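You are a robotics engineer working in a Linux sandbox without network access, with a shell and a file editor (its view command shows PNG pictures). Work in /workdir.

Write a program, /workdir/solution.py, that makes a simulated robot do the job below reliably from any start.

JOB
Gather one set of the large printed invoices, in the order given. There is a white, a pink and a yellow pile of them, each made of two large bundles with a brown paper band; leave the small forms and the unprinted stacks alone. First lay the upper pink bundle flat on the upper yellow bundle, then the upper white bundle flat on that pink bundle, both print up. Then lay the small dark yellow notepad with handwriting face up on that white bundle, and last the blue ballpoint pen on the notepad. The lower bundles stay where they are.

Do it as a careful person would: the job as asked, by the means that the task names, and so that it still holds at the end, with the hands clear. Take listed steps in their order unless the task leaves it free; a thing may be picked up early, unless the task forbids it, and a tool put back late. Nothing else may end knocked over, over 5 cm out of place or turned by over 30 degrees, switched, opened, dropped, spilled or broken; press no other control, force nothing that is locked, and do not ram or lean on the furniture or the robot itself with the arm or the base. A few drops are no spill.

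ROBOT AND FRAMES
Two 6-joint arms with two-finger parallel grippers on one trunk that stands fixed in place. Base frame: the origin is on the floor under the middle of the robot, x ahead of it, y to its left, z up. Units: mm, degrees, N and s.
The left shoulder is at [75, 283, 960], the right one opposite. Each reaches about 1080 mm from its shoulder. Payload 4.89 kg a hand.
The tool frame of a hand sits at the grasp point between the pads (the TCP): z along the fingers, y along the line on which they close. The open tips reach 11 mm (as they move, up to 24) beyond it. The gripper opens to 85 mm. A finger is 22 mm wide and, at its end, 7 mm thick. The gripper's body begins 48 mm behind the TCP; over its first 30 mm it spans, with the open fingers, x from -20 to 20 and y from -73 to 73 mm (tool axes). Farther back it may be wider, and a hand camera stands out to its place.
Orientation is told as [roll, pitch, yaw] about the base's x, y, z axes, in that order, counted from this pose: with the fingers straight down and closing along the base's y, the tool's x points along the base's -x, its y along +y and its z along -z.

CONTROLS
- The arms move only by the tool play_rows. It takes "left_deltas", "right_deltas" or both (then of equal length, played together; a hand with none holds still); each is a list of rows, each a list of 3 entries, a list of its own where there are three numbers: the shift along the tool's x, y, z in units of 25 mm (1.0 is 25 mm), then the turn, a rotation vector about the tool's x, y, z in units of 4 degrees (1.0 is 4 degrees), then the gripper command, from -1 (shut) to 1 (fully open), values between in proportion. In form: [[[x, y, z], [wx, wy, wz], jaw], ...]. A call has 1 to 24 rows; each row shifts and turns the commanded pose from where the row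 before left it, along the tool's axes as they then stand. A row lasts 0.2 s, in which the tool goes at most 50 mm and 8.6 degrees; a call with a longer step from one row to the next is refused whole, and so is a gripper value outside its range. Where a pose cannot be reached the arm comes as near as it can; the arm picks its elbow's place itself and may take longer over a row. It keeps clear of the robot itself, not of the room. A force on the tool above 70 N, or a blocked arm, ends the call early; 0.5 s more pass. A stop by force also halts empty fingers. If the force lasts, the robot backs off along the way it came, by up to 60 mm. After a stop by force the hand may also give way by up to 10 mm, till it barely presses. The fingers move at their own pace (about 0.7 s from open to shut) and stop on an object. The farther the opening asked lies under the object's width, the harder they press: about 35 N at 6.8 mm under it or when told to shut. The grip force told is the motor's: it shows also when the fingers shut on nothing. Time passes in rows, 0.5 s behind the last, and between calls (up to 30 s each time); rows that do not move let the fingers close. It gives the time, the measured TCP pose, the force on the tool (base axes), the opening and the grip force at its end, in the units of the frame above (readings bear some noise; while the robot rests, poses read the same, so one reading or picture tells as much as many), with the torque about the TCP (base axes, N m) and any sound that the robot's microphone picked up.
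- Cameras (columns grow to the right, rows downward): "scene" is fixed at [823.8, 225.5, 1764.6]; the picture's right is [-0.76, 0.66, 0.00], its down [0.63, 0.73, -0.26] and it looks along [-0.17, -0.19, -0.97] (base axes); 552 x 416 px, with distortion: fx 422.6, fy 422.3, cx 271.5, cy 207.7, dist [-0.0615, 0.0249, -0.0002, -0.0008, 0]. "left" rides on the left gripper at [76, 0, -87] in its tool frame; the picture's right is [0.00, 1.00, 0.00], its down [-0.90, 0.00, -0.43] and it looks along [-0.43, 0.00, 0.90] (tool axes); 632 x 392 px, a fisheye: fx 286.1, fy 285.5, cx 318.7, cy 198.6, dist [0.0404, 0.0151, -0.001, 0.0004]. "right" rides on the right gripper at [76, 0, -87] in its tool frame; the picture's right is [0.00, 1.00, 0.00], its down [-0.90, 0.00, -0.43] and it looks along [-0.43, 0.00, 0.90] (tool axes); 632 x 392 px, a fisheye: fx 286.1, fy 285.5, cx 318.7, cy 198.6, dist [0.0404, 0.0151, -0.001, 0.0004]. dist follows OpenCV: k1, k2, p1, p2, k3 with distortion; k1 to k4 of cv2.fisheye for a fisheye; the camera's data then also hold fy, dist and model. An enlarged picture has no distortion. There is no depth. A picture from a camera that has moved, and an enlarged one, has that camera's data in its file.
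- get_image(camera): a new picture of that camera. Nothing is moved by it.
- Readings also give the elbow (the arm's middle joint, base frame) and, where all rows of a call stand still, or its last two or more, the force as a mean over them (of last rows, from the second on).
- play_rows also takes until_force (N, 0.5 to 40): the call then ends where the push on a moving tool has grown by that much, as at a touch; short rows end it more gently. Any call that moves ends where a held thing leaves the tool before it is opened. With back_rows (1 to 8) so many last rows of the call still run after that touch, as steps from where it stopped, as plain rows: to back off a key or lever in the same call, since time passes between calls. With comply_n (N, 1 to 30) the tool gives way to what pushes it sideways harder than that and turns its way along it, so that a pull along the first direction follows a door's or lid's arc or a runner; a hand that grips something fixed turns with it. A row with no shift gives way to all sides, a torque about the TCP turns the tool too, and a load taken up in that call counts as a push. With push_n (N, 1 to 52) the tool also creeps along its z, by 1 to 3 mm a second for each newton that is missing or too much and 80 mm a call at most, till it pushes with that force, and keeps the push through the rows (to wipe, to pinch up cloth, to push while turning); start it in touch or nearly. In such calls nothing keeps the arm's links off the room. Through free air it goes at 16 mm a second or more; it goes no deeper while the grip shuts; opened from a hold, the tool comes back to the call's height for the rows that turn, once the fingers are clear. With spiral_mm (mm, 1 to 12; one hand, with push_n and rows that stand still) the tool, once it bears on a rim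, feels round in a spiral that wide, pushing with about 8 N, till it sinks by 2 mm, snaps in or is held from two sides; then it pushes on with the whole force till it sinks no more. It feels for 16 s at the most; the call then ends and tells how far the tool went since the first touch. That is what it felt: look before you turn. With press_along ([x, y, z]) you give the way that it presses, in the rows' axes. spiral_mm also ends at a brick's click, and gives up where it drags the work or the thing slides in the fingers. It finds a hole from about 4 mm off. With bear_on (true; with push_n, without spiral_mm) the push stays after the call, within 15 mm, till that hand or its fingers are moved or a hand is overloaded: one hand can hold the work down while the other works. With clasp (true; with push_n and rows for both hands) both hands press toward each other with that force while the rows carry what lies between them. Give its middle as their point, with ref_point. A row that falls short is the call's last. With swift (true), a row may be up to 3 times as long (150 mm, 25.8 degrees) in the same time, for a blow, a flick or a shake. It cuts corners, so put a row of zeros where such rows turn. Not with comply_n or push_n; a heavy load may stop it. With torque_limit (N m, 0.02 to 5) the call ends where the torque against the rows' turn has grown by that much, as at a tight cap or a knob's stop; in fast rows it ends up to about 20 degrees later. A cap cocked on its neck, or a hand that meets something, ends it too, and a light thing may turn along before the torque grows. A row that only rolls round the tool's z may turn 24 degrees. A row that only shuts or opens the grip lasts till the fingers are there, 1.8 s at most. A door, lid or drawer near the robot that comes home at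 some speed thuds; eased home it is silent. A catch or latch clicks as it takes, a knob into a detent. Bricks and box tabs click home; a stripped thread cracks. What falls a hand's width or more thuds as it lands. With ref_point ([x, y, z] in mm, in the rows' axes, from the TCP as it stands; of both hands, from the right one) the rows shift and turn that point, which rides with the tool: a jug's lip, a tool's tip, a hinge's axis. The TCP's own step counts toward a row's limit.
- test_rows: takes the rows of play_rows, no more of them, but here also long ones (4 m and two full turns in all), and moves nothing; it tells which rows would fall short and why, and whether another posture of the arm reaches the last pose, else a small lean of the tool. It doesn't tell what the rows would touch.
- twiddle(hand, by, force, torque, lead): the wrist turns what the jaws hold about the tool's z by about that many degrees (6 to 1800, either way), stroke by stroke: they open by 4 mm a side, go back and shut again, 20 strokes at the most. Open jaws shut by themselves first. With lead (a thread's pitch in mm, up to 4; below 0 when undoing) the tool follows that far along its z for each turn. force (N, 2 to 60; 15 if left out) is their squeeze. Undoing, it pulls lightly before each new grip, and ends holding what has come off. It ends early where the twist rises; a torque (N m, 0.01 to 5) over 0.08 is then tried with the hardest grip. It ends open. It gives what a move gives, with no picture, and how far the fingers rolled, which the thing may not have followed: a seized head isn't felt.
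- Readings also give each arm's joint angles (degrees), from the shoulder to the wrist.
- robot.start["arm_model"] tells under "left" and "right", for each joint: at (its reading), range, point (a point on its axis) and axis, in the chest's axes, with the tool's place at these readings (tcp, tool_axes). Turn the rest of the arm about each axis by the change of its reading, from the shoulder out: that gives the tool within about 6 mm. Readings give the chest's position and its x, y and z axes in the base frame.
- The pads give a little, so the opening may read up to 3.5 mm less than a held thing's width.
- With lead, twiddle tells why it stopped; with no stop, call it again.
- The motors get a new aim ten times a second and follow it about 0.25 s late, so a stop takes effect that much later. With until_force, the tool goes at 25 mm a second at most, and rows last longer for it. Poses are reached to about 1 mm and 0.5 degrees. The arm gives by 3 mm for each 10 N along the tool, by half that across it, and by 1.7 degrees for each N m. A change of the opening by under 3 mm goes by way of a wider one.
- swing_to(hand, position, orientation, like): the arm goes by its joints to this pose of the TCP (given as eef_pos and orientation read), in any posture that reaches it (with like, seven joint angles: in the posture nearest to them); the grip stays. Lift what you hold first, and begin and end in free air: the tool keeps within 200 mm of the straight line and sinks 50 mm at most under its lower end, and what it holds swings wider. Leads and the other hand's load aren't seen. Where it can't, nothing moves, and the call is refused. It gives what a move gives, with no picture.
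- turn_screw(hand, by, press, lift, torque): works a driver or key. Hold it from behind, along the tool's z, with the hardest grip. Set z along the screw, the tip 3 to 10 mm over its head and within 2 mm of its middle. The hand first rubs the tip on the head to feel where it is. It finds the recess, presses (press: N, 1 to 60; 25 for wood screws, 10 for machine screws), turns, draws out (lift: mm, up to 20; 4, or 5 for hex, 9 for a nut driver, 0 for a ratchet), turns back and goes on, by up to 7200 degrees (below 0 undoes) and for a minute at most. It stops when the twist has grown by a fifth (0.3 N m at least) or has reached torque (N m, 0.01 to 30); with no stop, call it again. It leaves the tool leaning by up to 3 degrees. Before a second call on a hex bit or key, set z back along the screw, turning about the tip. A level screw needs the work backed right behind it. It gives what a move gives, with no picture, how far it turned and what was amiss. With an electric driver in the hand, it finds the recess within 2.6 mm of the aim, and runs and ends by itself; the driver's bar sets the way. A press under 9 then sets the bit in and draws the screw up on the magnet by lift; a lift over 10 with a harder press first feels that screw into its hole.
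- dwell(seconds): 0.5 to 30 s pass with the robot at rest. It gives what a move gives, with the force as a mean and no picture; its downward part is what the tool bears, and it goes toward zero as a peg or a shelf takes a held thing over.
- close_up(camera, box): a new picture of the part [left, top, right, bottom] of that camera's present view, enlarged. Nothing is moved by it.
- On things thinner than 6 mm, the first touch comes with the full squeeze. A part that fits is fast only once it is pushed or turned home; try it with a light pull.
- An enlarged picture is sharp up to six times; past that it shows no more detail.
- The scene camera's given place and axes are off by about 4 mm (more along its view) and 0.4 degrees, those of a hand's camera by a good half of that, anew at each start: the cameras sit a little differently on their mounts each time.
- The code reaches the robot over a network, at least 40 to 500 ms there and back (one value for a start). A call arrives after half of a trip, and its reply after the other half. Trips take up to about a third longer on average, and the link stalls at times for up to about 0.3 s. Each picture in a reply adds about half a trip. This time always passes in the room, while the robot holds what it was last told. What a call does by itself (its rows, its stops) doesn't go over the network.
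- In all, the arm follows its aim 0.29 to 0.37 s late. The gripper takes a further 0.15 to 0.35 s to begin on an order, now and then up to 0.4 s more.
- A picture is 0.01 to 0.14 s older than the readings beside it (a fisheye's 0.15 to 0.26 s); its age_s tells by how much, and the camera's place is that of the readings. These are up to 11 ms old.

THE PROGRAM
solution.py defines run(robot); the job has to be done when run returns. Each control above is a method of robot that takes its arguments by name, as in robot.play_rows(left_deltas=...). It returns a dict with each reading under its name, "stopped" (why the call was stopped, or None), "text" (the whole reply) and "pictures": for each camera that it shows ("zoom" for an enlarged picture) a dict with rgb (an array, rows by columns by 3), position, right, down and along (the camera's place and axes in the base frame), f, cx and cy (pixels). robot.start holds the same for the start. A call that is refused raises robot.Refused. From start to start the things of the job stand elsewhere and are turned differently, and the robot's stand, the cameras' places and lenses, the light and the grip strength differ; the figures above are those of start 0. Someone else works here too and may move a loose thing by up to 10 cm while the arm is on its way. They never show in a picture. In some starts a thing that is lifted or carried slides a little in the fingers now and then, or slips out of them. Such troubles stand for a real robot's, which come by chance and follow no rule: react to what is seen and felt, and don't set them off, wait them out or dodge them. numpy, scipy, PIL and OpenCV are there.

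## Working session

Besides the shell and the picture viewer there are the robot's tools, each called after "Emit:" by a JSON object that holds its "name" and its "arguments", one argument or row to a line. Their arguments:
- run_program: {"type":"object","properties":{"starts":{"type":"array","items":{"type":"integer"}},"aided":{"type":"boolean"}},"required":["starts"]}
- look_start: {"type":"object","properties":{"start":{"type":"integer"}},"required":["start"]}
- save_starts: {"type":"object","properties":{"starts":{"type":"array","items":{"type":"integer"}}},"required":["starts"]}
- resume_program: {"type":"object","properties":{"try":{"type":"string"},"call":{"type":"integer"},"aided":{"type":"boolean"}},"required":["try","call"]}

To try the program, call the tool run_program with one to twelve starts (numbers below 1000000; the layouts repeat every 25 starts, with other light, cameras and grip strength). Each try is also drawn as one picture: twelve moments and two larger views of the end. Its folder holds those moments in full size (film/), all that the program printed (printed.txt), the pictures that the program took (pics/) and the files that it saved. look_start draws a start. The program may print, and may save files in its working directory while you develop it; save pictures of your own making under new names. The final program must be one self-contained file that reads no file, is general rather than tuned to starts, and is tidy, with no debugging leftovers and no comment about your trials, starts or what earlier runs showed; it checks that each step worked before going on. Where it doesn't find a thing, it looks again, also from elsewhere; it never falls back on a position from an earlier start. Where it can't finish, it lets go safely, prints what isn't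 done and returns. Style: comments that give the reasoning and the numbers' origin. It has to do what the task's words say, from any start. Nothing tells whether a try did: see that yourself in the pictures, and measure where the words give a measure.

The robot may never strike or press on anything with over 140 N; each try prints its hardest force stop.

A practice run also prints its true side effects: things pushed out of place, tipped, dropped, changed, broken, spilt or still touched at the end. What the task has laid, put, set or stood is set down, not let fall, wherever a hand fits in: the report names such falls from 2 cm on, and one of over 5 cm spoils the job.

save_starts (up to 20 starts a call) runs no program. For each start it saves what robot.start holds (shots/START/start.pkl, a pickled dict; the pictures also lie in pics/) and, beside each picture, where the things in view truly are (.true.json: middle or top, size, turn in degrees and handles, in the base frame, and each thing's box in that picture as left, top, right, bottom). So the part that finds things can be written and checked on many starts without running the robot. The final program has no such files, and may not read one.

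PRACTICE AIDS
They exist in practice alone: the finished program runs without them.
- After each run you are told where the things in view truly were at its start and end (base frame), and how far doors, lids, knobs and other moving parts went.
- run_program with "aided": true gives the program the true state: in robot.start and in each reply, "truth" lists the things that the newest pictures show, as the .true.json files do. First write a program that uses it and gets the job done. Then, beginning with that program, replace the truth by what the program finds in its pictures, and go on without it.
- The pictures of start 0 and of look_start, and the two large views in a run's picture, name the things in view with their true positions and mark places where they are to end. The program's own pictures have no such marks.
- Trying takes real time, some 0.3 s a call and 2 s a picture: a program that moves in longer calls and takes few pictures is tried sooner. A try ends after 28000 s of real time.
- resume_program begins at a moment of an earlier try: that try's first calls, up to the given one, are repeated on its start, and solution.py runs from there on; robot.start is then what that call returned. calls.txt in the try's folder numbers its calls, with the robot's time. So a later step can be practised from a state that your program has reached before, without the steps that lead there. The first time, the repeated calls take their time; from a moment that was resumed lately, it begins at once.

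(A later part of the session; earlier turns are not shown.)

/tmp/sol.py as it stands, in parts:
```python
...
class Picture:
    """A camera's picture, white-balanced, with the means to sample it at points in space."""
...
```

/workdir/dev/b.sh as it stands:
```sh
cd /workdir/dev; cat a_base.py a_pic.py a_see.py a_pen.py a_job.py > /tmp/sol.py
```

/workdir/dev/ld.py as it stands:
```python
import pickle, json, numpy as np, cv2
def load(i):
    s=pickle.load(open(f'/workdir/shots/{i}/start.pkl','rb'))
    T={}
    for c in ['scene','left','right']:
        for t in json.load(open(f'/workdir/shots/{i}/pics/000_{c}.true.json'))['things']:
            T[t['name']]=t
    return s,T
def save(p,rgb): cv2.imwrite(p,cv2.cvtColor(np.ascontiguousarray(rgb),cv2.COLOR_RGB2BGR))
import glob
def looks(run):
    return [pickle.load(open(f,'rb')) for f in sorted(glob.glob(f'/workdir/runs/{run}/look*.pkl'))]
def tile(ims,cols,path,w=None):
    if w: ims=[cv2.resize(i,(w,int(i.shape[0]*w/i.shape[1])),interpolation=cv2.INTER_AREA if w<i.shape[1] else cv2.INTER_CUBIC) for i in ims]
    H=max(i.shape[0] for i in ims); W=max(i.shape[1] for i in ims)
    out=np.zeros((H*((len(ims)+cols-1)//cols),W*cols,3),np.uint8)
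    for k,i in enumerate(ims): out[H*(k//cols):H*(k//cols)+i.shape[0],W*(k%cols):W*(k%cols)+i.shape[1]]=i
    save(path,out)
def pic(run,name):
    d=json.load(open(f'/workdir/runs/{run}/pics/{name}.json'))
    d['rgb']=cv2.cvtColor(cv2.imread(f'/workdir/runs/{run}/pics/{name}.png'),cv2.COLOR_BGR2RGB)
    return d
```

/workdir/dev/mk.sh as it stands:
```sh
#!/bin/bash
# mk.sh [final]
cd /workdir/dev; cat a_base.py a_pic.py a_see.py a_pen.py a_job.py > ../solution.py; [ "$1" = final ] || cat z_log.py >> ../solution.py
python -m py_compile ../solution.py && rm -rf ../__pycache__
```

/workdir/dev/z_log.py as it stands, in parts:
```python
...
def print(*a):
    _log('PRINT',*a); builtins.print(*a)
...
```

Emit:
{"name": "resume_program", "arguments": {
  "try": "043_start200",
  "call": 128
}}

```text
start 200: the program ran to its end; ended at 395 s after 54 calls; force stops 0; side effects: none; picture: runs/045_start200/film.png
truly, at the start (base frame, mm): banded pink invoice bundle 01257 middle [696.0, 13.0, 777.0], turned -89.0 degrees; banded yellow invoice bundle 01257 middle [688.0, -263.0, 777.0], turned -96.0 degrees; banded white invoice bundle 01257 middle [702.0, 241.0, 778.0], turned -90.0 degrees; yellow notepad middle [925.0, 51.0, 842.0], turned -90.0 degrees; blue ballpoint pen middle [877.0, 245.0, 766.0], turned -85.0 degrees; banded white invoice bundle 01401 middle [700.0, 240.0, 766.0], turned -90.0 degrees; banded yellow invoice bundle 01401 middle [689.0, -262.0, 766.0], turned -96.0 degrees; small clear cup middle [922.0, 262.0, 778.0], turned -90.0 degrees; face-down pink sheet 01248 middle [712.0, -524.0, 793.0], its own corners [[563.0, -618.0, 793.0], [583.0, -403.0, 793.0], [861.0, -430.0, 793.0], [840.0, -645.0, 793.0]],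 100% lying open; gathered invoice stack middle [705.0, -518.0, 784.0], turned -96.0 degrees; gathered invoice stack middle [698.0, -512.0, 768.0], turned -97.0 degrees; face-down yellow sheet 01249 middle [716.0, -547.0, 794.0], its own corners [[556.0, -621.0, 794.0], [604.0, -411.0, 793.0], [876.0, -473.0, 793.0], [827.0, -684.0, 792.0]], 100% lying open; face-down pink sheet 01249 middle [703.0, -553.0, 794.0], its own corners [[543.0, -627.0, 794.0], [591.0, -417.0, 794.0], [863.0, -479.0, 794.0], [814.0, -690.0, 792.0]], 100% lying open; banded pink invoice bundle 01401 middle [698.0, 14.0, 766.0], turned -89.0 degrees; face-down white sheet 01249 middle [718.0, -580.0, 793.0], its own corners [[563.0, -665.0, 793.0], [597.0, -452.0, 793.0], [873.0, -495.0, 793.0], [839.0, -709.0, 791.0]], 100% lying open; green rag middle [1006.0, 430.0, 776.0], its own corners [[907.0, 569.0, 763.0], [915.0, 296.0, 761.0], [1113.0, 316.0, 761.0], [1106.0, 559.0, 761.0]], 56% lying open
truly, at the end (base frame, mm): banded pink invoice bundle 01257 middle [690.0, -262.0, 788.0], turned -96.0 degrees; banded yellow invoice bundle 01257 middle [689.0, -263.0, 777.0], turned -95.0 degrees; banded white invoice bundle 01257 middle [690.0, -261.0, 800.0], turned -96.0 degrees; yellow notepad middle [694.0, -261.0, 809.0], turned -97.0 degrees; blue ballpoint pen middle [877.0, 245.0, 766.0], turned -85.0 degrees; banded yellow invoice bundle 01401 middle [689.0, -262.0, 766.0], turned -95.0 degrees; face-down pink sheet 01248 middle [712.0, -524.0, 793.0], its own corners [[563.0, -618.0, 793.0], [583.0, -403.0, 793.0], [861.0, -430.0, 793.0], [840.0, -645.0, 793.0]], 100% lying open; gathered invoice stack middle [705.0, -518.0, 784.0], turned -96.0 degrees; face-down pink sheet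 01249 middle [703.0, -553.0, 794.0], its own corners [[543.0, -627.0, 794.0], [591.0, -417.0, 794.0], [863.0, -479.0, 794.0], [814.0, -690.0, 792.0]], 100% lying open; gathered invoice stack middle [698.0, -512.0, 768.0], turned -97.0 degrees; face-down yellow sheet 01249 middle [716.0, -547.0, 794.0], its own corners [[556.0, -621.0, 794.0], [604.0, -411.0, 793.0], [876.0, -473.0, 793.0], [827.0, -684.0, 792.0]], 100% lying open; face-down white sheet 01249 middle [718.0, -580.0, 793.0], its own corners [[563.0, -665.0, 793.0], [597.0, -452.0, 793.0], [873.0, -495.0, 793.0], [839.0, -709.0, 791.0]], 100% lying open; face-down white sheet 01250 middle [720.0, -618.0, 794.0], its own corners [[558.0, -689.0, 793.0], [611.0, -480.0, 794.0], [881.0, -547.0, 793.0], [829.0, -757.0, 789.0]], 100% lying open; face-down yellow sheet 01250 middle [720.0, -619.0, 794.0], its own corners [[559.0, -690.0, 793.0], [611.0, -481.0, 795.0], [882.0, -548.0, 794.0], [830.0, -758.0, 790.0]], 100% lying open; topmost face-down pink sheet 01250 middle [721.0, -620.0, 794.0], its own corners [[559.0, -691.0, 793.0], [612.0, -482.0, 795.0], [882.0, -549.0, 794.0], [830.0, -759.0, 790.0]], 100% lying open
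the notepad is not as high as it looked
```

```bash
cd /workdir && dev/mk.sh && grep -c 'FORCED' solution.py
```

```text
0
```

Emit:
{"name": "run_program", "arguments": {
  "starts": [165,166,167,170,204,209,227,232]
}}

```text
start 165: the program ran to its end; ended at 411 s after 183 calls; force stops 0; side effects: none; picture: runs/046_start165/film.png
truly, at the start (base frame, mm): banded pink invoice bundle 01257 middle [746.0, 63.0, 777.0], turned -89.0 degrees; banded yellow invoice bundle 01257 middle [738.0, -213.0, 777.0], turned -96.0 degrees; banded white invoice bundle 01257 middle [752.0, 291.0, 778.0], turned -90.0 degrees; yellow notepad middle [975.0, 101.0, 842.0], turned -90.0 degrees; blue ballpoint pen middle [923.0, 212.0, 766.0], turned -106.0 degrees; banded yellow invoice bundle 01401 middle [739.0, -212.0, 766.0], turned -96.0 degrees; banded white invoice bundle 01401 middle [750.0, 290.0, 766.0], turned -90.0 degrees; gathered invoice stack middle [755.0, -468.0, 784.0], turned -96.0 degrees; face-down pink sheet 01248 middle [762.0, -474.0, 793.0], its own corners [[613.0, -568.0, 793.0], [633.0, -353.0, 793.0], [911.0, -380.0, 793.0], [890.0, -595.0, 793.0]], 100% lying open; gathered invoice stack middle [748.0, -462.0, 768.0], turned -97.0 degrees; face-down pink sheet 01249 middle [753.0, -503.0, 794.0], its own corners [[593.0, -577.0, 794.0], [641.0, -367.0, 794.0], [913.0, -429.0, 794.0], [864.0, -640.0, 792.0]], 100% lying open; face-down yellow sheet 01249 middle [766.0, -497.0, 794.0], its own corners [[606.0, -571.0, 794.0], [654.0, -361.0, 793.0], [926.0, -423.0, 793.0], [877.0, -634.0, 792.0]], 100% lying open; face-down white sheet 01249 middle [768.0, -530.0, 793.0], its own corners [[613.0, -615.0, 793.0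], [647.0, -402.0, 793.0], [923.0, -445.0, 793.0], [889.0, -659.0, 791.0]], 100% lying open; banded pink invoice bundle 01401 middle [748.0, 64.0, 766.0], turned -89.0 degrees; small clear cup middle [972.0, 312.0, 778.0], turned -90.0 degrees; face-down white sheet 01250 middle [770.0, -568.0, 794.0], its own corners [[608.0, -639.0, 793.0], [661.0, -430.0, 794.0], [931.0, -497.0, 793.0], [879.0, -707.0, 789.0]], 100% lying open
truly, at the end (base frame, mm): banded pink invoice bundle 01257 middle [736.0, -215.0, 788.0], turned -97.0 degrees; banded yellow invoice bundle 01257 middle [739.0, -213.0, 777.0], turned -95.0 degrees; banded white invoice bundle 01257 middle [735.0, -217.0, 800.0], turned -98.0 degrees; yellow notepad middle [729.0, -216.0, 809.0], turned -97.0 degrees; blue ballpoint pen middle [727.0, -214.0, 817.0], turned -97.0 degrees; black rag middle [660.0, -778.0, 772.0], its own corners [[591.0, -825.0, 763.0], [731.0, -821.0, 764.0], [722.0, -730.0, 761.0], [587.0, -739.0, 757.0]], 66% lying open; banded white invoice bundle 01401 middle [750.0, 290.0, 766.0], turned -90.0 degrees; blank white slip stack middle [722.0, -659.0, 776.0], turned -98.0 degrees; red rag middle [628.0, -883.0, 770.0], its own corners [[614.0, -812.0, 762.0], [619.0, -954.0, 762.0], [648.0, -949.0, 765.0], [647.0, -817.0, 766.0]], 68% lying open; topmost face-down pink sheet 01250 middle [771.0, -570.0, 794.0], its own corners [[609.0, -641.0, 793.0], [662.0, -432.0, 795.0], [932.0, -499.0, 794.0], [880.0, -709.0, 790.0]], 100% lying open; face-down yellow sheet 01250 middle [770.0, -569.0, 794.0], its own corners [[609.0, -640.0, 793.0], [661.0, -431.0, 795.0], [932.0, -498.0, 794.0], [880.0, -708.0, 790.0]], 100% lying open; face-down white sheet 01250 middle [770.0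, -568.0, 794.0], its own corners [[608.0, -639.0, 793.0], [661.0, -430.0, 794.0], [931.0, -497.0, 793.0], [879.0, -707.0, 789.0]], 100% lying open
The set is gathered.

start 166: the program ran to its end; ended at 470 s after 191 calls; force stops 0; side effects: none; picture: runs/046_start166/film.png
truly, at the start (base frame, mm): banded pink invoice bundle 01257 middle [746.0, 13.0, 777.0], turned -89.0 degrees; banded yellow invoice bundle 01257 middle [738.0, -263.0, 777.0], turned -96.0 degrees; banded white invoice bundle 01257 middle [752.0, 241.0, 778.0], turned -90.0 degrees; yellow notepad middle [975.0, 51.0, 842.0], turned -90.0 degrees; blue ballpoint pen middle [923.0, 162.0, 766.0], turned -106.0 degrees; banded white invoice bundle 01401 middle [750.0, 240.0, 766.0], turned -90.0 degrees; small clear cup middle [972.0, 262.0, 778.0], turned -90.0 degrees; banded yellow invoice bundle 01401 middle [739.0, -262.0, 766.0], turned -96.0 degrees; banded pink invoice bundle 01401 middle [748.0, 14.0, 766.0], turned -89.0 degrees; green rag middle [1056.0, 430.0, 776.0], its own corners [[957.0, 569.0, 763.0], [965.0, 296.0, 761.0], [1163.0, 316.0, 761.0], [1156.0, 559.0, 761.0]], 56% lying open
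truly, at the end (base frame, mm): banded pink invoice bundle 01257 middle [739.0, -263.0, 788.0], turned -95.0 degrees; banded yellow invoice bundle 01257 middle [739.0, -263.0, 777.0], turned -95.0 degrees; banded white invoice bundle 01257 middle [739.0, -263.0, 800.0], turned -95.0 degrees; yellow notepad middle [732.0, -262.0, 809.0], turned -94.0 degrees; blue ballpoint pen middle [729.0, -264.0, 817.0], turned -94.0 degrees; black rag middle [660.0, -828.0, 772.0], its own corners [[590.0, -875.0, 763.0], [731.0, -871.0, 764.0], [722.0, -780.0, 761.0], [587.0, -789.0, 757.0]], 66% lying open; banded white invoice bundle 01401 middle [750.0, 240.0, 766.0], turned -90.0 degrees; blank white slip stack middle [722.0, -709.0, 776.0], turned -98.0 degrees; topmost face-down pink sheet 01250 middle [771.0, -620.0, 794.0], its own corners [[609.0, -691.0, 793.0], [662.0, -482.0, 795.0], [932.0, -549.0, 794.0], [880.0, -759.0, 790.0]], 100% lying open; face-down yellow sheet 01250 middle [770.0, -619.0, 794.0], its own corners [[609.0, -690.0, 793.0], [661.0, -481.0, 795.0], [932.0, -548.0, 794.0], [880.0, -758.0, 790.0]], 100% lying open; face-down white sheet 01250 middle [770.0, -618.0, 794.0], its own corners [[608.0, -689.0, 793.0], [661.0, -480.0, 794.0], [931.0, -547.0, 793.0], [879.0, -757.0, 789.0]], 100% lying open; face-down pink sheet 01249 middle [753.0, -553.0, 794.0], its own corners [[593.0, -627.0, 794.0], [641.0, -417.0, 794.0], [913.0, -479.0, 794.0], [864.0, -690.0, 792.0]], 100% lying open; red rag middle [628.0, -933.0, 770.0], its own corners [[614.0, -862.0, 762.0], [619.0, -1004.0, 762.0], [648.0, -999.0, 765.0], [646.0, -867.0, 766.0]], 68% lying open; face-down white sheet 01249 middle [768.0, -580.0, 793.0], its own corners [[613.0, -665.0, 793.0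], [647.0, -452.0, 793.0], [923.0, -495.0, 793.0], [889.0, -709.0, 791.0]], 100% lying open
The set is gathered.

start 167: the program ran to its end; ended at 454 s after 195 calls; force stops 0; side effects: none; picture: runs/046_start167/film.png
truly, at the start (base frame, mm): banded pink invoice bundle 01257 middle [696.0, -37.0, 777.0], turned -89.0 degrees; banded yellow invoice bundle 01257 middle [688.0, -313.0, 777.0], turned -96.0 degrees; banded white invoice bundle 01257 middle [702.0, 191.0, 778.0], turned -90.0 degrees; yellow notepad middle [925.0, 1.0, 842.0], turned -90.0 degrees; blue ballpoint pen middle [873.0, 112.0, 766.0], turned -106.0 degrees; banded white invoice bundle 01401 middle [700.0, 190.0, 766.0], turned -90.0 degrees; banded yellow invoice bundle 01401 middle [689.0, -312.0, 766.0], turned -96.0 degrees; banded pink invoice bundle 01401 middle [697.0, -36.0, 766.0], turned -89.0 degrees
truly, at the end (base frame, mm): banded pink invoice bundle 01257 middle [690.0, -313.0, 788.0], turned -96.0 degrees; banded yellow invoice bundle 01257 middle [689.0, -313.0, 777.0], turned -95.0 degrees; banded white invoice bundle 01257 middle [690.0, -312.0, 800.0], turned -96.0 degrees; yellow notepad middle [683.0, -311.0, 809.0], turned -94.0 degrees; blue ballpoint pen middle [680.0, -313.0, 817.0], turned -94.0 degrees; blank white slip stack middle [672.0, -759.0, 776.0], turned -98.0 degrees; face-down pink sheet 01249 middle [703.0, -603.0, 794.0], its own corners [[543.0, -677.0, 794.0], [591.0, -467.0, 794.0], [863.0, -529.0, 794.0], [814.0, -740.0, 792.0]], 100% lying open; topmost face-down pink sheet 01250 middle [721.0, -670.0, 794.0], its own corners [[559.0, -741.0, 793.0], [612.0, -532.0, 795.0], [882.0, -599.0, 794.0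], [830.0, -809.0, 790.0]], 100% lying open; face-down yellow sheet 01250 middle [720.0, -669.0, 794.0], its own corners [[559.0, -740.0, 793.0], [611.0, -531.0, 795.0], [882.0, -598.0, 794.0], [830.0, -808.0, 790.0]], 100% lying open; face-down white sheet 01250 middle [720.0, -668.0, 794.0], its own corners [[558.0, -739.0, 793.0], [611.0, -530.0, 794.0], [881.0, -597.0, 793.0], [829.0, -807.0, 789.0]], 100% lying open; face-down white sheet 01249 middle [718.0, -630.0, 793.0], its own corners [[563.0, -715.0, 793.0], [597.0, -502.0, 793.0], [873.0, -545.0, 793.0], [839.0, -759.0, 791.0]], 100% lying open; black rag middle [610.0, -878.0, 772.0], its own corners [[540.0, -925.0, 763.0], [681.0, -921.0, 764.0], [672.0, -830.0, 761.0], [537.0, -839.0, 757.0]], 66% lying open; face-down yellow sheet 01249 middle [716.0, -597.0, 794.0], its own corners [[556.0, -671.0, 794.0], [604.0, -461.0, 793.0], [876.0, -523.0, 793.0], [827.0, -734.0, 792.0]], 100% lying open; face-down pink sheet 01248 middle [712.0, -574.0, 793.0], its own corners [[563.0, -668.0, 793.0], [583.0, -453.0, 793.0], [861.0, -480.0, 793.0], [840.0, -695.0, 793.0]], 100% lying open; banded white invoice bundle 01401 middle [700.0, 190.0, 766.0], turned -90.0 degrees; gathered invoice stack middle [705.0, -568.0, 784.0], turned -96.0 degrees
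The set is gathered.

start 170: the program ran to its end; ended at 399 s after 182 calls; force stops 0; side effects: none; picture: runs/046_start170/film.png
truly, at the start (base frame, mm): banded pink invoice bundle 01257 middle [696.0, 63.0, 777.0], turned -88.0 degrees; banded yellow invoice bundle 01257 middle [688.0, -213.0, 777.0], turned -95.0 degrees; banded white invoice bundle 01257 middle [702.0, 291.0, 778.0], turned -90.0 degrees; yellow notepad middle [925.0, 101.0, 842.0], turned -90.0 degrees; blue ballpoint pen middle [873.0, 213.0, 766.0], turned -105.0 degrees; banded yellow invoice bundle 01401 middle [689.0, -212.0, 766.0], turned -96.0 degrees; banded white invoice bundle 01401 middle [700.0, 290.0, 766.0], turned -90.0 degrees; gathered invoice stack middle [705.0, -468.0, 784.0], turned -95.0 degrees; face-down pink sheet 01248 middle [712.0, -474.0, 793.0], its own corners [[563.0, -568.0, 793.0], [583.0, -353.0, 793.0], [861.0, -380.0, 793.0], [841.0, -595.0, 793.0]], 100% lying open; gathered invoice stack middle [698.0, -462.0, 768.0], turned -96.0 degrees; face-down yellow sheet 01249 middle [716.0, -497.0, 794.0], its own corners [[556.0, -571.0, 794.0], [604.0, -360.0, 793.0], [876.0, -423.0, 793.0], [828.0, -634.0, 792.0]], 100% lying open; face-down pink sheet 01249 middle [703.0, -503.0, 794.0], its own corners [[543.0, -577.0, 794.0], [591.0, -366.0, 794.0], [863.0, -429.0, 794.0], [815.0, -640.0, 792.0]], 100% lying open; banded pink invoice bundle 01401 middle [697.0, 64.0, 766.0], turned -88.0 degrees; small clear cup middle [922.0, 312.0, 778.0], turned -90.0 degrees; face-down white sheet 01249 middle [718.0, -530.0, 793.0], its own corners [[563.0, -615.0, 793.0], [597.0, -402.0, 793.0], [873.0, -445.0, 793.0], [839.0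, -658.0, 791.0]], 100% lying open; face-down white sheet 01250 middle [720.0, -568.0, 794.0], its own corners [[559.0, -639.0, 793.0], [611.0, -429.0, 794.0], [881.0, -497.0, 793.0], [829.0, -706.0, 789.0]], 100% lying open
truly, at the end (base frame, mm): banded pink invoice bundle 01257 middle [686.0, -216.0, 788.0], turned -96.0 degrees; banded yellow invoice bundle 01257 middle [689.0, -213.0, 777.0], turned -95.0 degrees; banded white invoice bundle 01257 middle [685.0, -217.0, 800.0], turned -96.0 degrees; yellow notepad middle [685.0, -217.0, 809.0], turned -97.0 degrees; blue ballpoint pen middle [681.0, -213.0, 817.0], turned -96.0 degrees; black rag middle [610.0, -778.0, 772.0], its own corners [[541.0, -825.0, 763.0], [681.0, -820.0, 764.0], [672.0, -730.0, 761.0], [537.0, -739.0, 757.0]], 66% lying open; banded white invoice bundle 01401 middle [700.0, 290.0, 766.0], turned -90.0 degrees; blank white slip stack middle [672.0, -659.0, 776.0], turned -98.0 degrees; red rag middle [578.0, -883.0, 770.0], its own corners [[564.0, -812.0, 762.0], [570.0, -954.0, 762.0], [599.0, -949.0, 765.0], [597.0, -817.0, 766.0]], 68% lying open; topmost face-down pink sheet 01250 middle [721.0, -570.0, 794.0], its own corners [[560.0, -641.0, 793.0], [612.0, -431.0, 795.0], [882.0, -499.0, 794.0], [830.0, -708.0, 790.0]], 100% lying open; face-down yellow sheet 01250 middle [721.0, -569.0, 794.0], its own corners [[559.0, -640.0, 793.0], [611.0, -430.0, 795.0], [882.0, -498.0, 794.0], [830.0, -707.0, 790.0]], 100% lying open; face-down white sheet 01250 middle [720.0, -568.0, 794.0], its own corners [[559.0, -639.0, 793.0], [611.0, -429.0, 794.0], [881.0, -497.0, 793.0], [829.0, -706.0, 789.0]], 100% lying open; face-down white sheet 01249 middle [718.0, -530.0, 793.0],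 its own corners [[563.0, -615.0, 793.0], [597.0, -402.0, 793.0], [873.0, -445.0, 793.0], [839.0, -658.0, 791.0]], 100% lying open; face-down pink sheet 01249 middle [703.0, -503.0, 794.0], its own corners [[543.0, -577.0, 794.0], [591.0, -366.0, 794.0], [863.0, -429.0, 794.0], [815.0, -640.0, 792.0]], 100% lying open; paper clip middle [724.0, -790.0, 761.0], turned -150.0 degrees; flowered rag middle [652.0, -897.0, 759.0], its own corners [[613.0, -813.0, 767.0], [608.0, -946.0, 707.0], [685.0, -944.0, 698.0], [687.0, -813.0, 763.0]], 55% lying open
The set is gathered.

start 204: the program ran to its end; ended at 417 s after 191 calls; force stops 0; side effects: none; picture: runs/046_start204/film.png
truly, at the start (base frame, mm): banded pink invoice bundle 01257 middle [696.0, -37.0, 777.0], turned -89.0 degrees; banded yellow invoice bundle 01257 middle [688.0, -313.0, 777.0], turned -96.0 degrees; banded white invoice bundle 01257 middle [702.0, 191.0, 778.0], turned -90.0 degrees; yellow notepad middle [925.0, 1.0, 842.0], turned -90.0 degrees; blue ballpoint pen middle [936.0, 151.0, 766.0], turned -8.0 degrees; banded yellow invoice bundle 01401 middle [689.0, -312.0, 766.0], turned -96.0 degrees; banded white invoice bundle 01401 middle [700.0, 190.0, 766.0], turned -90.0 degrees; banded pink invoice bundle 01401 middle [697.0, -36.0, 766.0], turned -89.0 degrees; gathered invoice stack middle [705.0, -568.0, 784.0], turned -96.0 degrees; face-down pink sheet 01248 middle [712.0, -574.0, 793.0], its own corners [[563.0, -668.0, 793.0], [583.0, -453.0, 793.0], [861.0, -480.0, 793.0], [840.0, -695.0, 793.0]], 100% lying open; gathered invoice stack middle [698.0, -562.0, 768.0], turned -97.0 degrees; small clear cup middle [922.0, 212.0, 778.0],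 turned -90.0 degrees; face-down yellow sheet 01249 middle [716.0, -597.0, 794.0], its own corners [[556.0, -671.0, 794.0], [604.0, -461.0, 793.0], [876.0, -523.0, 793.0], [827.0, -734.0, 792.0]], 100% lying open; face-down pink sheet 01249 middle [703.0, -603.0, 794.0], its own corners [[543.0, -677.0, 794.0], [591.0, -467.0, 794.0], [863.0, -529.0, 794.0], [814.0, -740.0, 792.0]], 100% lying open; green rag middle [1006.0, 380.0, 776.0], its own corners [[907.0, 519.0, 763.0], [915.0, 246.0, 761.0], [1113.0, 266.0, 761.0], [1106.0, 509.0, 761.0]], 56% lying open; face-down white sheet 01249 middle [718.0, -630.0, 793.0], its own corners [[563.0, -715.0, 793.0], [597.0, -502.0, 793.0], [873.0, -545.0, 793.0], [839.0, -759.0, 791.0]], 100% lying open
truly, at the end (base frame, mm): banded pink invoice bundle 01257 middle [690.0, -312.0, 788.0], turned -95.0 degrees; banded yellow invoice bundle 01257 middle [689.0, -313.0, 777.0], turned -95.0 degrees; banded white invoice bundle 01257 middle [690.0, -312.0, 800.0], turned -95.0 degrees; yellow notepad middle [684.0, -311.0, 809.0], turned -94.0 degrees; blue ballpoint pen middle [682.0, -311.0, 817.0], turned -94.0 degrees; blank white slip stack middle [672.0, -759.0, 776.0], turned -98.0 degrees; face-down pink sheet 01249 middle [703.0, -603.0, 794.0], its own corners [[543.0, -677.0, 794.0], [591.0, -467.0, 794.0], [863.0, -529.0, 794.0], [814.0, -740.0, 792.0]], 100% lying open; topmost face-down pink sheet 01250 middle [721.0, -670.0, 794.0], its own corners [[559.0, -741.0, 793.0], [612.0, -532.0, 795.0], [882.0, -599.0, 794.0], [830.0, -809.0, 790.0]], 100% lying open; face-down yellow sheet 01250 middle [720.0, -669.0, 794.0], its own corners [[559.0, -740.0, 793.0], [611.0, -531.0, 795.0], [882.0, -598.0,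 794.0], [830.0, -808.0, 790.0]], 100% lying open; face-down white sheet 01250 middle [720.0, -668.0, 794.0], its own corners [[558.0, -739.0, 793.0], [611.0, -530.0, 794.0], [881.0, -597.0, 793.0], [829.0, -807.0, 789.0]], 100% lying open; face-down white sheet 01249 middle [718.0, -630.0, 793.0], its own corners [[563.0, -715.0, 793.0], [597.0, -502.0, 793.0], [873.0, -545.0, 793.0], [839.0, -759.0, 791.0]], 100% lying open; black rag middle [610.0, -878.0, 772.0], its own corners [[540.0, -925.0, 763.0], [681.0, -921.0, 764.0], [672.0, -830.0, 761.0], [537.0, -839.0, 757.0]], 66% lying open; face-down yellow sheet 01249 middle [716.0, -597.0, 794.0], its own corners [[556.0, -671.0, 794.0], [604.0, -461.0, 793.0], [876.0, -523.0, 793.0], [827.0, -734.0, 792.0]], 100% lying open; banded white invoice bundle 01401 middle [700.0, 190.0, 766.0], turned -90.0 degrees; face-down pink sheet 01248 middle [712.0, -574.0, 793.0], its own corners [[563.0, -668.0, 793.0], [583.0, -453.0, 793.0], [861.0, -480.0, 793.0], [840.0, -695.0, 793.0]], 100% lying open; gathered invoice stack middle [705.0, -568.0, 784.0], turned -96.0 degrees
The set is gathered.

start 209: the program ran to its end; ended at 554 s after 212 calls; force stops 0; side effects: none; picture: runs/046_start209/film.png
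truly, at the start (base frame, mm): banded pink invoice bundle 01257 middle [696.0, 13.0, 777.0], turned -89.0 degrees; banded yellow invoice bundle 01257 middle [688.0, -263.0, 777.0], turned -96.0 degrees; banded white invoice bundle 01257 middle [702.0, 241.0, 778.0], turned -90.0 degrees; yellow notepad middle [925.0, 51.0, 842.0], turned -90.0 degrees; blue ballpoint pen middle [927.0, 184.0, 766.0], turned 178.0 degrees; banded yellow invoice bundle 01401 middle [689.0, -262.0, 766.0], turned -96.0 degrees; banded white invoice bundle 01401 middle [700.0, 240.0, 766.0], turned -90.0 degrees; banded pink invoice bundle 01401 middle [698.0, 14.0, 766.0], turned -89.0 degrees; gathered invoice stack middle [705.0, -518.0, 784.0], turned -96.0 degrees; face-down pink sheet 01248 middle [712.0, -524.0, 793.0], its own corners [[563.0, -618.0, 793.0], [583.0, -403.0, 793.0], [861.0, -430.0, 793.0], [840.0, -645.0, 793.0]], 100% lying open; gathered invoice stack middle [698.0, -512.0, 768.0], turned -97.0 degrees
truly, at the end (base frame, mm): banded pink invoice bundle 01257 middle [690.0, -262.0, 788.0], turned -95.0 degrees; banded yellow invoice bundle 01257 middle [689.0, -263.0, 777.0], turned -95.0 degrees; banded white invoice bundle 01257 middle [689.0, -260.0, 800.0], turned -95.0 degrees; yellow notepad middle [679.0, -261.0, 809.0], turned -95.0 degrees; blue ballpoint pen middle [675.0, -262.0, 816.0], turned 86.0 degrees; blank white slip stack middle [672.0, -709.0, 776.0], turned -98.0 degrees; black rag middle [610.0, -828.0, 772.0], its own corners [[540.0, -875.0, 763.0], [681.0, -871.0, 764.0], [672.0, -780.0, 761.0], [537.0, -789.0, 757.0]], 66% lying open; banded white invoice bundle 01401 middle [700.0, 240.0, 766.0], turned -90.0 degrees; topmost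 face-down pink sheet 01250 middle [721.0, -620.0, 794.0], its own corners [[559.0, -691.0, 793.0], [612.0, -482.0, 795.0], [882.0, -549.0, 794.0], [830.0, -759.0, 790.0]], 100% lying open; face-down yellow sheet 01250 middle [720.0, -619.0, 794.0], its own corners [[559.0, -690.0, 793.0], [611.0, -481.0, 795.0], [882.0, -548.0, 794.0], [830.0, -758.0, 790.0]], 100% lying open; face-down white sheet 01250 middle [720.0, -618.0, 794.0], its own corners [[558.0, -689.0, 793.0], [611.0, -480.0, 794.0], [881.0, -547.0, 793.0], [829.0, -757.0, 789.0]], 100% lying open; face-down pink sheet 01249 middle [703.0, -553.0, 794.0], its own corners [[543.0, -627.0, 794.0], [591.0, -417.0, 794.0], [863.0, -479.0, 794.0], [814.0, -690.0, 792.0]], 100% lying open; face-down white sheet 01249 middle [718.0, -580.0, 793.0], its own corners [[563.0, -665.0, 793.0], [597.0, -452.0, 793.0], [873.0, -495.0, 793.0], [839.0, -709.0, 791.0]], 100% lying open; face-down yellow sheet 01249 middle [716.0, -547.0, 794.0], its own corners [[556.0, -621.0, 794.0], [604.0, -411.0, 793.0], [876.0, -473.0, 793.0], [827.0, -684.0, 792.0]], 100% lying open; red rag middle [578.0, -933.0, 770.0], its own corners [[564.0, -862.0, 762.0], [569.0, -1004.0, 762.0], [598.0, -999.0, 765.0], [596.0, -867.0, 766.0]], 68% lying open; face-down pink sheet 01248 middle [712.0, -524.0, 793.0], its own corners [[563.0, -618.0, 793.0], [583.0, -403.0, 793.0], [861.0, -430.0, 793.0], [840.0, -645.0, 793.0]], 100% lying open
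The set is gathered.

start 227: the program ran to its end; ended at 566 s after 216 calls; force stops 0; side effects: none; picture: runs/046_start227/film.png
truly, at the start (base frame, mm): banded pink invoice bundle 01257 middle [646.0, -37.0, 777.0], turned -89.0 degrees; banded yellow invoice bundle 01257 middle [638.0, -313.0, 777.0], turned -96.0 degrees; banded white invoice bundle 01257 middle [652.0, 191.0, 778.0], turned -90.0 degrees; yellow notepad middle [875.0, 1.0, 842.0], turned -90.0 degrees; blue ballpoint pen middle [879.0, 136.0, 766.0], turned 1.0 degrees; banded yellow invoice bundle 01401 middle [639.0, -312.0, 766.0], turned -96.0 degrees; banded pink invoice bundle 01401 middle [647.0, -36.0, 766.0], turned -89.0 degrees; banded white invoice bundle 01401 middle [650.0, 190.0, 766.0], turned -90.0 degrees; grey card box lid middle [948.0, -144.0, 809.0], turned -91.0 degrees; blank yellow paper stack middle [952.0, -50.0, 836.0], turned -88.0 degrees; white paper stack middle [949.0, -54.0, 825.0], turned -89.0 degrees; grey card box middle [948.0, -144.0, 786.0], turned -91.0 degrees; gathered invoice stack middle [655.0, -568.0, 784.0], turned -96.0 degrees; face-down pink sheet 01248 middle [662.0, -574.0, 793.0], its own corners [[513.0, -668.0, 793.0], [533.0, -453.0, 793.0], [811.0, -480.0, 793.0], [790.0, -695.0, 793.0]], 100% lying open
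truly, at the end (base frame, mm): banded pink invoice bundle 01257 middle [639.0, -313.0, 788.0], turned -96.0 degrees; banded yellow invoice bundle 01257 middle [639.0, -313.0, 777.0], turned -95.0 degrees; banded white invoice bundle 01257 middle [638.0, -312.0, 800.0], turned -96.0 degrees; yellow notepad middle [630.0, -312.0, 809.0], turned -95.0 degrees; blue ballpoint pen middle [630.0, -315.0, 817.0], turned -95.0 degrees; blank white slip stack middle [622.0, -759.0, 776.0], turned -98.0 degrees; topmost face-down pink sheet 01250 middle [671.0, -670.0, 794.0], its own corners [[509.0, -741.0, 793.0], [562.0, -532.0, 795.0], [832.0, -599.0, 794.0], [780.0, -809.0, 790.0]], 100% lying open; face-down yellow sheet 01250 middle [670.0, -669.0, 794.0], its own corners [[509.0, -740.0, 793.0], [561.0, -531.0, 795.0], [832.0, -598.0, 794.0], [780.0, -808.0, 790.0]], 100% lying open; face-down white sheet 01250 middle [670.0, -668.0, 794.0], its own corners [[508.0, -739.0, 793.0], [561.0, -530.0, 794.0], [831.0, -597.0, 793.0], [779.0, -807.0, 789.0]], 100% lying open; face-down pink sheet 01249 middle [653.0, -603.0, 794.0], its own corners [[493.0, -677.0, 794.0], [541.0, -467.0, 794.0], [813.0, -529.0, 794.0], [764.0, -740.0, 792.0]], 100% lying open; face-down white sheet 01249 middle [668.0, -630.0, 793.0], its own corners [[513.0, -715.0, 793.0], [547.0, -502.0, 793.0], [823.0, -545.0, 793.0], [789.0, -759.0, 791.0]], 100% lying open; face-down yellow sheet 01249 middle [666.0, -597.0, 794.0], its own corners [[506.0, -671.0, 794.0], [554.0, -461.0, 793.0], [826.0, -523.0, 793.0], [777.0, -734.0, 792.0]], 100% lying open; face-down pink sheet 01248 middle [662.0, -574.0, 793.0], its own corners [[513.0, -668.0, 793.0], [533.0, -453.0, 793.0], [811.0, -480.0, 793.0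], [790.0, -695.0, 793.0]], 100% lying open; gathered invoice stack middle [655.0, -568.0, 784.0], turned -96.0 degrees; black rag middle [560.0, -878.0, 772.0], its own corners [[490.0, -925.0, 763.0], [631.0, -921.0, 764.0], [622.0, -830.0, 761.0], [487.0, -839.0, 757.0]], 66% lying open; banded white invoice bundle 01401 middle [650.0, 190.0, 766.0], turned -90.0 degrees
The set is gathered.

start 232: the program ran to its end; ended at 554 s after 205 calls; force stops 0; side effects: none; picture: runs/046_start232/film.png
truly, at the start (base frame, mm): banded pink invoice bundle 01257 middle [746.0, -37.0, 777.0], turned -89.0 degrees; banded yellow invoice bundle 01257 middle [738.0, -313.0, 777.0], turned -96.0 degrees; banded white invoice bundle 01257 middle [752.0, 191.0, 778.0], turned -90.0 degrees; yellow notepad middle [975.0, 1.0, 842.0], turned -90.0 degrees; blue ballpoint pen middle [975.0, 134.0, 766.0], turned -180.0 degrees; banded yellow invoice bundle 01401 middle [739.0, -312.0, 766.0], turned -96.0 degrees; banded white invoice bundle 01401 middle [750.0, 190.0, 766.0], turned -90.0 degrees; banded pink invoice bundle 01401 middle [747.0, -36.0, 766.0], turned -89.0 degrees; gathered invoice stack middle [755.0, -568.0, 784.0], turned -96.0 degrees; gathered invoice stack middle [748.0, -562.0, 768.0], turned -97.0 degrees; face-down pink sheet 01248 middle [762.0, -574.0, 793.0], its own corners [[613.0, -668.0, 793.0], [633.0, -453.0, 793.0], [911.0, -480.0, 793.0], [890.0, -695.0, 793.0]], 100% lying open; face-down pink sheet 01249 middle [753.0, -603.0, 794.0], its own corners [[593.0, -677.0, 794.0], [641.0, -467.0, 794.0], [913.0, -529.0, 794.0], [864.0, -740.0, 792.0]], 100% lying open; face-down yellow sheet 01249 middle [766.0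, -597.0, 794.0], its own corners [[606.0, -671.0, 794.0], [654.0, -461.0, 793.0], [926.0, -523.0, 793.0], [877.0, -734.0, 792.0]], 100% lying open; face-down white sheet 01249 middle [768.0, -630.0, 793.0], its own corners [[613.0, -715.0, 793.0], [647.0, -502.0, 793.0], [923.0, -545.0, 793.0], [889.0, -759.0, 791.0]], 100% lying open
truly, at the end (base frame, mm): banded pink invoice bundle 01257 middle [740.0, -312.0, 788.0], turned -95.0 degrees; banded yellow invoice bundle 01257 middle [739.0, -313.0, 777.0], turned -95.0 degrees; banded white invoice bundle 01257 middle [739.0, -312.0, 800.0], turned -95.0 degrees; yellow notepad middle [731.0, -313.0, 809.0], turned -94.0 degrees; blue ballpoint pen middle [730.0, -313.0, 816.0], turned -84.0 degrees; blank white slip stack middle [722.0, -759.0, 776.0], turned -98.0 degrees; black rag middle [660.0, -878.0, 772.0], its own corners [[590.0, -925.0, 763.0], [731.0, -921.0, 764.0], [722.0, -830.0, 761.0], [587.0, -839.0, 757.0]], 66% lying open; face-down pink sheet 01249 middle [753.0, -603.0, 794.0], its own corners [[593.0, -677.0, 794.0], [641.0, -467.0, 794.0], [913.0, -529.0, 794.0], [864.0, -740.0, 792.0]], 100% lying open; banded white invoice bundle 01401 middle [750.0, 190.0, 766.0], turned -90.0 degrees; face-down white sheet 01250 middle [770.0, -668.0, 794.0], its own corners [[608.0, -739.0, 793.0], [661.0, -530.0, 794.0], [931.0, -597.0, 793.0], [879.0, -807.0, 789.0]], 100% lying open; face-down yellow sheet 01250 middle [770.0, -669.0, 794.0], its own corners [[609.0, -740.0, 793.0], [661.0, -531.0, 795.0], [932.0, -598.0, 794.0], [880.0, -808.0, 790.0]], 100% lying open; topmost face-down pink sheet 01250 middle [771.0, -670.0, 794.0], its own corners [[609.0, -741.0, 793.0], [662.0, -532.0,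 795.0], [932.0, -599.0, 794.0], [880.0, -809.0, 790.0]], 100% lying open; face-down white sheet 01249 middle [768.0, -630.0, 793.0], its own corners [[613.0, -715.0, 793.0], [647.0, -502.0, 793.0], [923.0, -545.0, 793.0], [889.0, -759.0, 791.0]], 100% lying open; face-down yellow sheet 01249 middle [766.0, -597.0, 794.0], its own corners [[606.0, -671.0, 794.0], [654.0, -461.0, 793.0], [926.0, -523.0, 793.0], [877.0, -734.0, 792.0]], 100% lying open; face-down pink sheet 01248 middle [762.0, -574.0, 793.0], its own corners [[613.0, -668.0, 793.0], [633.0, -453.0, 793.0], [911.0, -480.0, 793.0], [890.0, -695.0, 793.0]], 100% lying open; gathered invoice stack middle [755.0, -568.0, 784.0], turned -96.0 degrees
The set is gathered.
```

```bash
cd /workdir && cat runs/0{13,14,17,25,29,31,42,43,44,46}_*/printed.txt | sed 's/\[[^]]*\]//; s/row [0-9]*/row/' | cut -c1-120 | sort | uniq -c | sort -rn; echo; for r in runs/046_*; do echo "$r moved:$(grep -c 'has_moved True' $r/log.txt)"; grep 'slide (notepad\|slide_home (notepad' $r/log.txt | tail -2 | cut -c1-150; done
```

```text
     72 The set is gathered.
     14 the fingers do not get down to the pen
     11 the pen is not in the hand
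     10 the left hand did not get to  (stopped in row (left hand): the held thing left the tool; the commanded pose is now the m
     10 the fingers did not meet the notepad
      8 the yellow bundle is nowhere to be seen
      4 the pen has tipped in the fingers
      4 the notepad is nowhere to be seen
      3 Stopped: no success in 8 attempts. Not done: pen on notepad
      2 the pink bundle is nowhere to be seen
      1 the right hand did not get to  (out of reach)
      1 the pen does not lie on the notepad
      1 the notepad lies where no finger can get under it
      1 the hand cannot reach both the pen and the notepad
      1 Stopped: no success in 8 attempts. Not done: pink bundle on yellow bundle; white bundle on pink bundle; notepad on white
      1 Stopped: no success in 5 attempts. Not done: pen on notepad
      1 Stopped: no success in 10 attempts. Not done: notepad on white bundle; pen on notepad

runs/046_start165 moved:0
287 slide (notepad, S([ 609.7 -200.2  814.3] -7.2), S([ 731.7 -215.8  806.2] -7.5)) -> S([ 733.6 -216.8  811.7] -8.1) 
287 slide_home (notepad, S([ 609.7 -200.2  814.3] -7.2), S([ 731.7 -215.8  806.2] -7.5)) -> None 
runs/046_start166 moved:0
321 slide (notepad, S([ 610.5 -253.4  812.2] -3.9), S([ 734.6 -266.8  806.2] -5.1)) -> S([ 736.1 -266.2  811.7] -5.1) 
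321 slide_home (notepad, S([ 610.5 -253.4  812.2] -3.9), S([ 734.6 -266.8  806.2] -5.1)) -> None 
runs/046_start167 moved:0
309 slide (notepad, S([ 566.4 -299.6  809.2] -5.4), S([ 686.1 -311.4  806.2] -5.4)) -> S([ 688.7 -312.3  811.6] -4.5) 
309 slide_home (notepad, S([ 566.4 -299.6  809.2] -5.4), S([ 686.1 -311.4  806.2] -5.4)) -> None 
runs/046_start170 moved:0
280 slide (notepad, S([ 560.2 -198.6  811.3] -7.2), S([ 681.8 -214.6  805.9] -6.6)) -> S([ 681.7 -215.3  811.4] -6.6) 
280 slide_home (notepad, S([ 560.2 -198.6  811.3] -7.2), S([ 681.8 -214.6  805.9] -6.6)) -> None 
runs/046_start204 moved:0
287 slide (notepad, S([ 566.5 -303.9  809.2] -4.8), S([ 687.8 -314.9  806.1] -5.1)) -> S([ 690.4 -314.3  811.5] -4.8) 
287 slide_home (notepad, S([ 566.5 -303.9  809.2] -4.8), S([ 687.8 -314.9  806.1] -5.1)) -> None 
runs/046_start209 moved:1
354 slide (notepad, S([ 563.2 -251.9  811.3] -3.6), S([ 683.1 -262.3  806.1] -4.8)) -> S([ 684.3 -262.5  811.7] -4.2) 
354 slide_home (notepad, S([ 563.2 -251.9  811.3] -3.6), S([ 683.1 -262.3  806.1] -4.8)) -> None 
runs/046_start227 moved:0
329 slide (notepad, S([ 511.7 -302.1  809.2] -5.4), S([ 634.8 -314.   805.9] -5.7)) -> S([ 636.1 -314.   811.6] -6.0) 
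329 slide_home (notepad, S([ 511.7 -302.1  809.2] -5.4), S([ 634.8 -314.   805.9] -5.7)) -> None 
runs/046_start232 moved:0
348 slide (notepad, S([ 617.1 -298.9  807.4] -3.9), S([ 737.9 -311.2  806.3] -4.5)) -> S([ 739.  -311.8  811.6] -5.1) 
348 slide_home (notepad, S([ 617.1 -298.9  807.4] -3.9), S([ 737.9 -311.2  806.3] -4.5)) -> None 
```

```bash
cd /workdir && grep -h 'check_hold (.*\(bundle\|notepad\))' runs/0{13,14,17,29,42,43,44,46}_*/log.txt | sed 's/.*(\(left\|right\), \([a-z ]*\)).* w\([0-9.]*\).*/\2 \3/' | awk '{k=$1; v=$NF; n[k]++; if(!(k in lo)||v<lo[k])lo[k]=v; if(v>hi[k])hi[k]=v} END{for(k in n) print k,n[k],lo[k],hi[k]}'; grep -h '^[0-9]* slide_home' runs/0{42,43,44,46}_*/log.txt | python3 -c "
import sys,re
for k in ('pink','white','notepad'): globals()[k]=[]
for l in sys.stdin:
    n=[float(x) for x in re.findall(r'-?\d+\.?\d*',l)]; k=re.search(r'\((\w+)',l)[1]
    globals()[k].append((round(n[1]-n[5]),round(n[2]-n[6]),round(n[4]-n[8])))
for k in ('pink','white','notepad'): print(k,globals()[k])
"
```

```text
white 116 11.2 11.9
notepad 114 5.7 6.3
pink 116 10.3 11.6
pink [(-66, 5, 0), (-66, 7, 0), (-65, 17, 7), (-64, 15, 7), (-64, 5, 0), (-65, 9, 0), (-66, 7, 0), (-67, 5, 0), (-64, 28, 16), (-65, 5, 0), (-67, 6, 0), (-65, 9, 0), (-66, 7, 0), (-64, 5, -1), (-66, 4, 0), (-70, 28, 14), (-66, 4, 0), (-66, 6, 0), (-62, 1, -2), (-66, 6, 0), (-64, 7, 0), (-65, 6, 1), (-64, 6, 0), (-66, 8, 0), (-67, 7, 0), (-64, 4, 0), (-67, 5, 0), (-64, 6, 0), (-66, 7, 0), (-68, 5, 0), (-66, 8, 0), (-69, 7, 0)]
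white [(-66, 9, 0), (-65, 5, 0), (-64, 2, -1), (-57, -3, 0), (-63, 8, 1), (-64, 9, 0), (-64, 3, 2), (-65, 6, 0), (-62, 0, -2), (-67, 4, 0), (-67, 10, 0), (-66, 8, 0), (-68, 9, 0), (-60, 7, -1), (-64, 6, 0), (-70, 3, 1), (-65, 5, 0), (-68, 8, 0), (-55, 17, 6), (-59, 19, 7), (-66, 11, 0), (-64, 6, 0), (-68, 4, 0), (-70, 11, 0), (-68, 10, 0), (-70, 8, 0), (-66, 8, 0), (-63, 10, 0), (-68, 7, 0), (-61, 8, 0), (-66, 8, 0), (-66, 4, 0)]
notepad [(-122, 14, 0), (-123, 12, -1), (-120, 8, 0), (-125, 8, 0), (-125, 8, 0), (-117, 12, 0), (-125, 12, -1), (-121, 11, 0), (-122, 10, 0), (-125, 14, 0), (-127, 9, 0), (-124, 12, 0), (-117, 14, 1), (-125, 13, 0), (-124, 6, 1), (-122, 10, -1), (-117, 15, 0), (-120, 12, 1), (-123, 10, -1), (-124, 12, 0), (-120, 13, 0), (-122, 11, 0), (-122, 18, 0), (-122, 16, 0), (-124, 13, 1), (-120, 12, 0), (-122, 16, -1), (-121, 11, 0), (-120, 10, 1), (-123, 12, 0), (-121, 12, 1)]
```

```bash
cd /workdir/dev && sh b.sh && cat > q5.py <<'E'
import sys,os; sys.path.insert(0,'/tmp')
from ld import *
from sol import *
R=[]
for i in sorted(map(int,os.listdir('../shots'))):
    s,T=load(i); guide='left' if T['yellow notepad']['centre'][1]>75 else 'right'
    for cam in ('left','right'):
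        rgb=np.asarray(s['pictures'][cam]['rgb']); P=Picture(s['pictures'][cam],True)
        top=rgb[:220,60:-60].astype(np.float32); g=top.mean(2)
        m=(rgb.max(2)<240)&(rgb.min(2)>60); gains=np.median(np.log(P.rgb[m]/(rgb[m]/255.)),0); gains-=gains[1]
        noise=np.median(np.abs(g-cv2.medianBlur(g,3))[g<250]*1.0+0) ; noise=np.percentile(np.abs(g-cv2.blur(g,(3,3)))[g<250],30)/np.median(g)
        sharp=np.percentile(np.abs(cv2.Laplacian(cv2.GaussianBlur(g,(0,0),0.7),-1)),99)/np.percentile(np.abs(cv2.Laplacian(cv2.GaussianBlur(g,(0,0),2.5),-1)),99)
        R.append((i,cam,cam==guide,(top.max(2)>=253).mean(),np.percentile(g,85),-gains[0],-gains[2],noise,sharp))
f=lambda rs,k:' '.join('%d%s%s:%.3g'%(r[0],r[1][0],'*' if r[2] else '',r[k]) for r in rs[:9])
for name,k,sg in (('clipped',3,-1),('dark',4,1),('warm',5,-1),('cool',5,1),('noise',7,-1),('blur',8,1)):
    print(name,f(sorted(R,key=lambda r:sg*r[k]),k))
E
python q5.py
```

```text
clipped 38r:0.444 28r:0.296 1086r*:0.266 1021r*:0.26 1009r*:0.232 1069r*:0.228 1065r:0.216 1l:0.21 1060r:0.186
dark 1089r*:116 1045l*:137 1088l*:143 1000r*:148 1040l*:149 1092l:150 1008r*:151 1097r:153 1028r:155
warm 9l:0.1 1064r*:0.08 1069r*:0.08 1035l*:0.07 18l*:0.07 1061l:0.07 1099r*:0.06 1000l:0.06 13l*:0.06
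cool 1017l:-0.12 1005l:-0.09 31r:-0.07 1028r:-0.06 1088l*:-0.06 12r*:-0.06 1066l:-0.06 1054l:-0.05 1062l:-0.05
noise 12r*:0.00669 1049r*:0.00667 30l:0.00651 1089l:0.00591 1004l:0.00566 1078r:0.00556 1098r*:0.00554 1076r*:0.00546 11r*:0.00543
blur 1061l:3.16 1040l*:3.27 37l:3.3 26l:3.31 27r*:3.34 1017l:3.35 1084l:3.35 1076l:3.39 31l*:3.4
```

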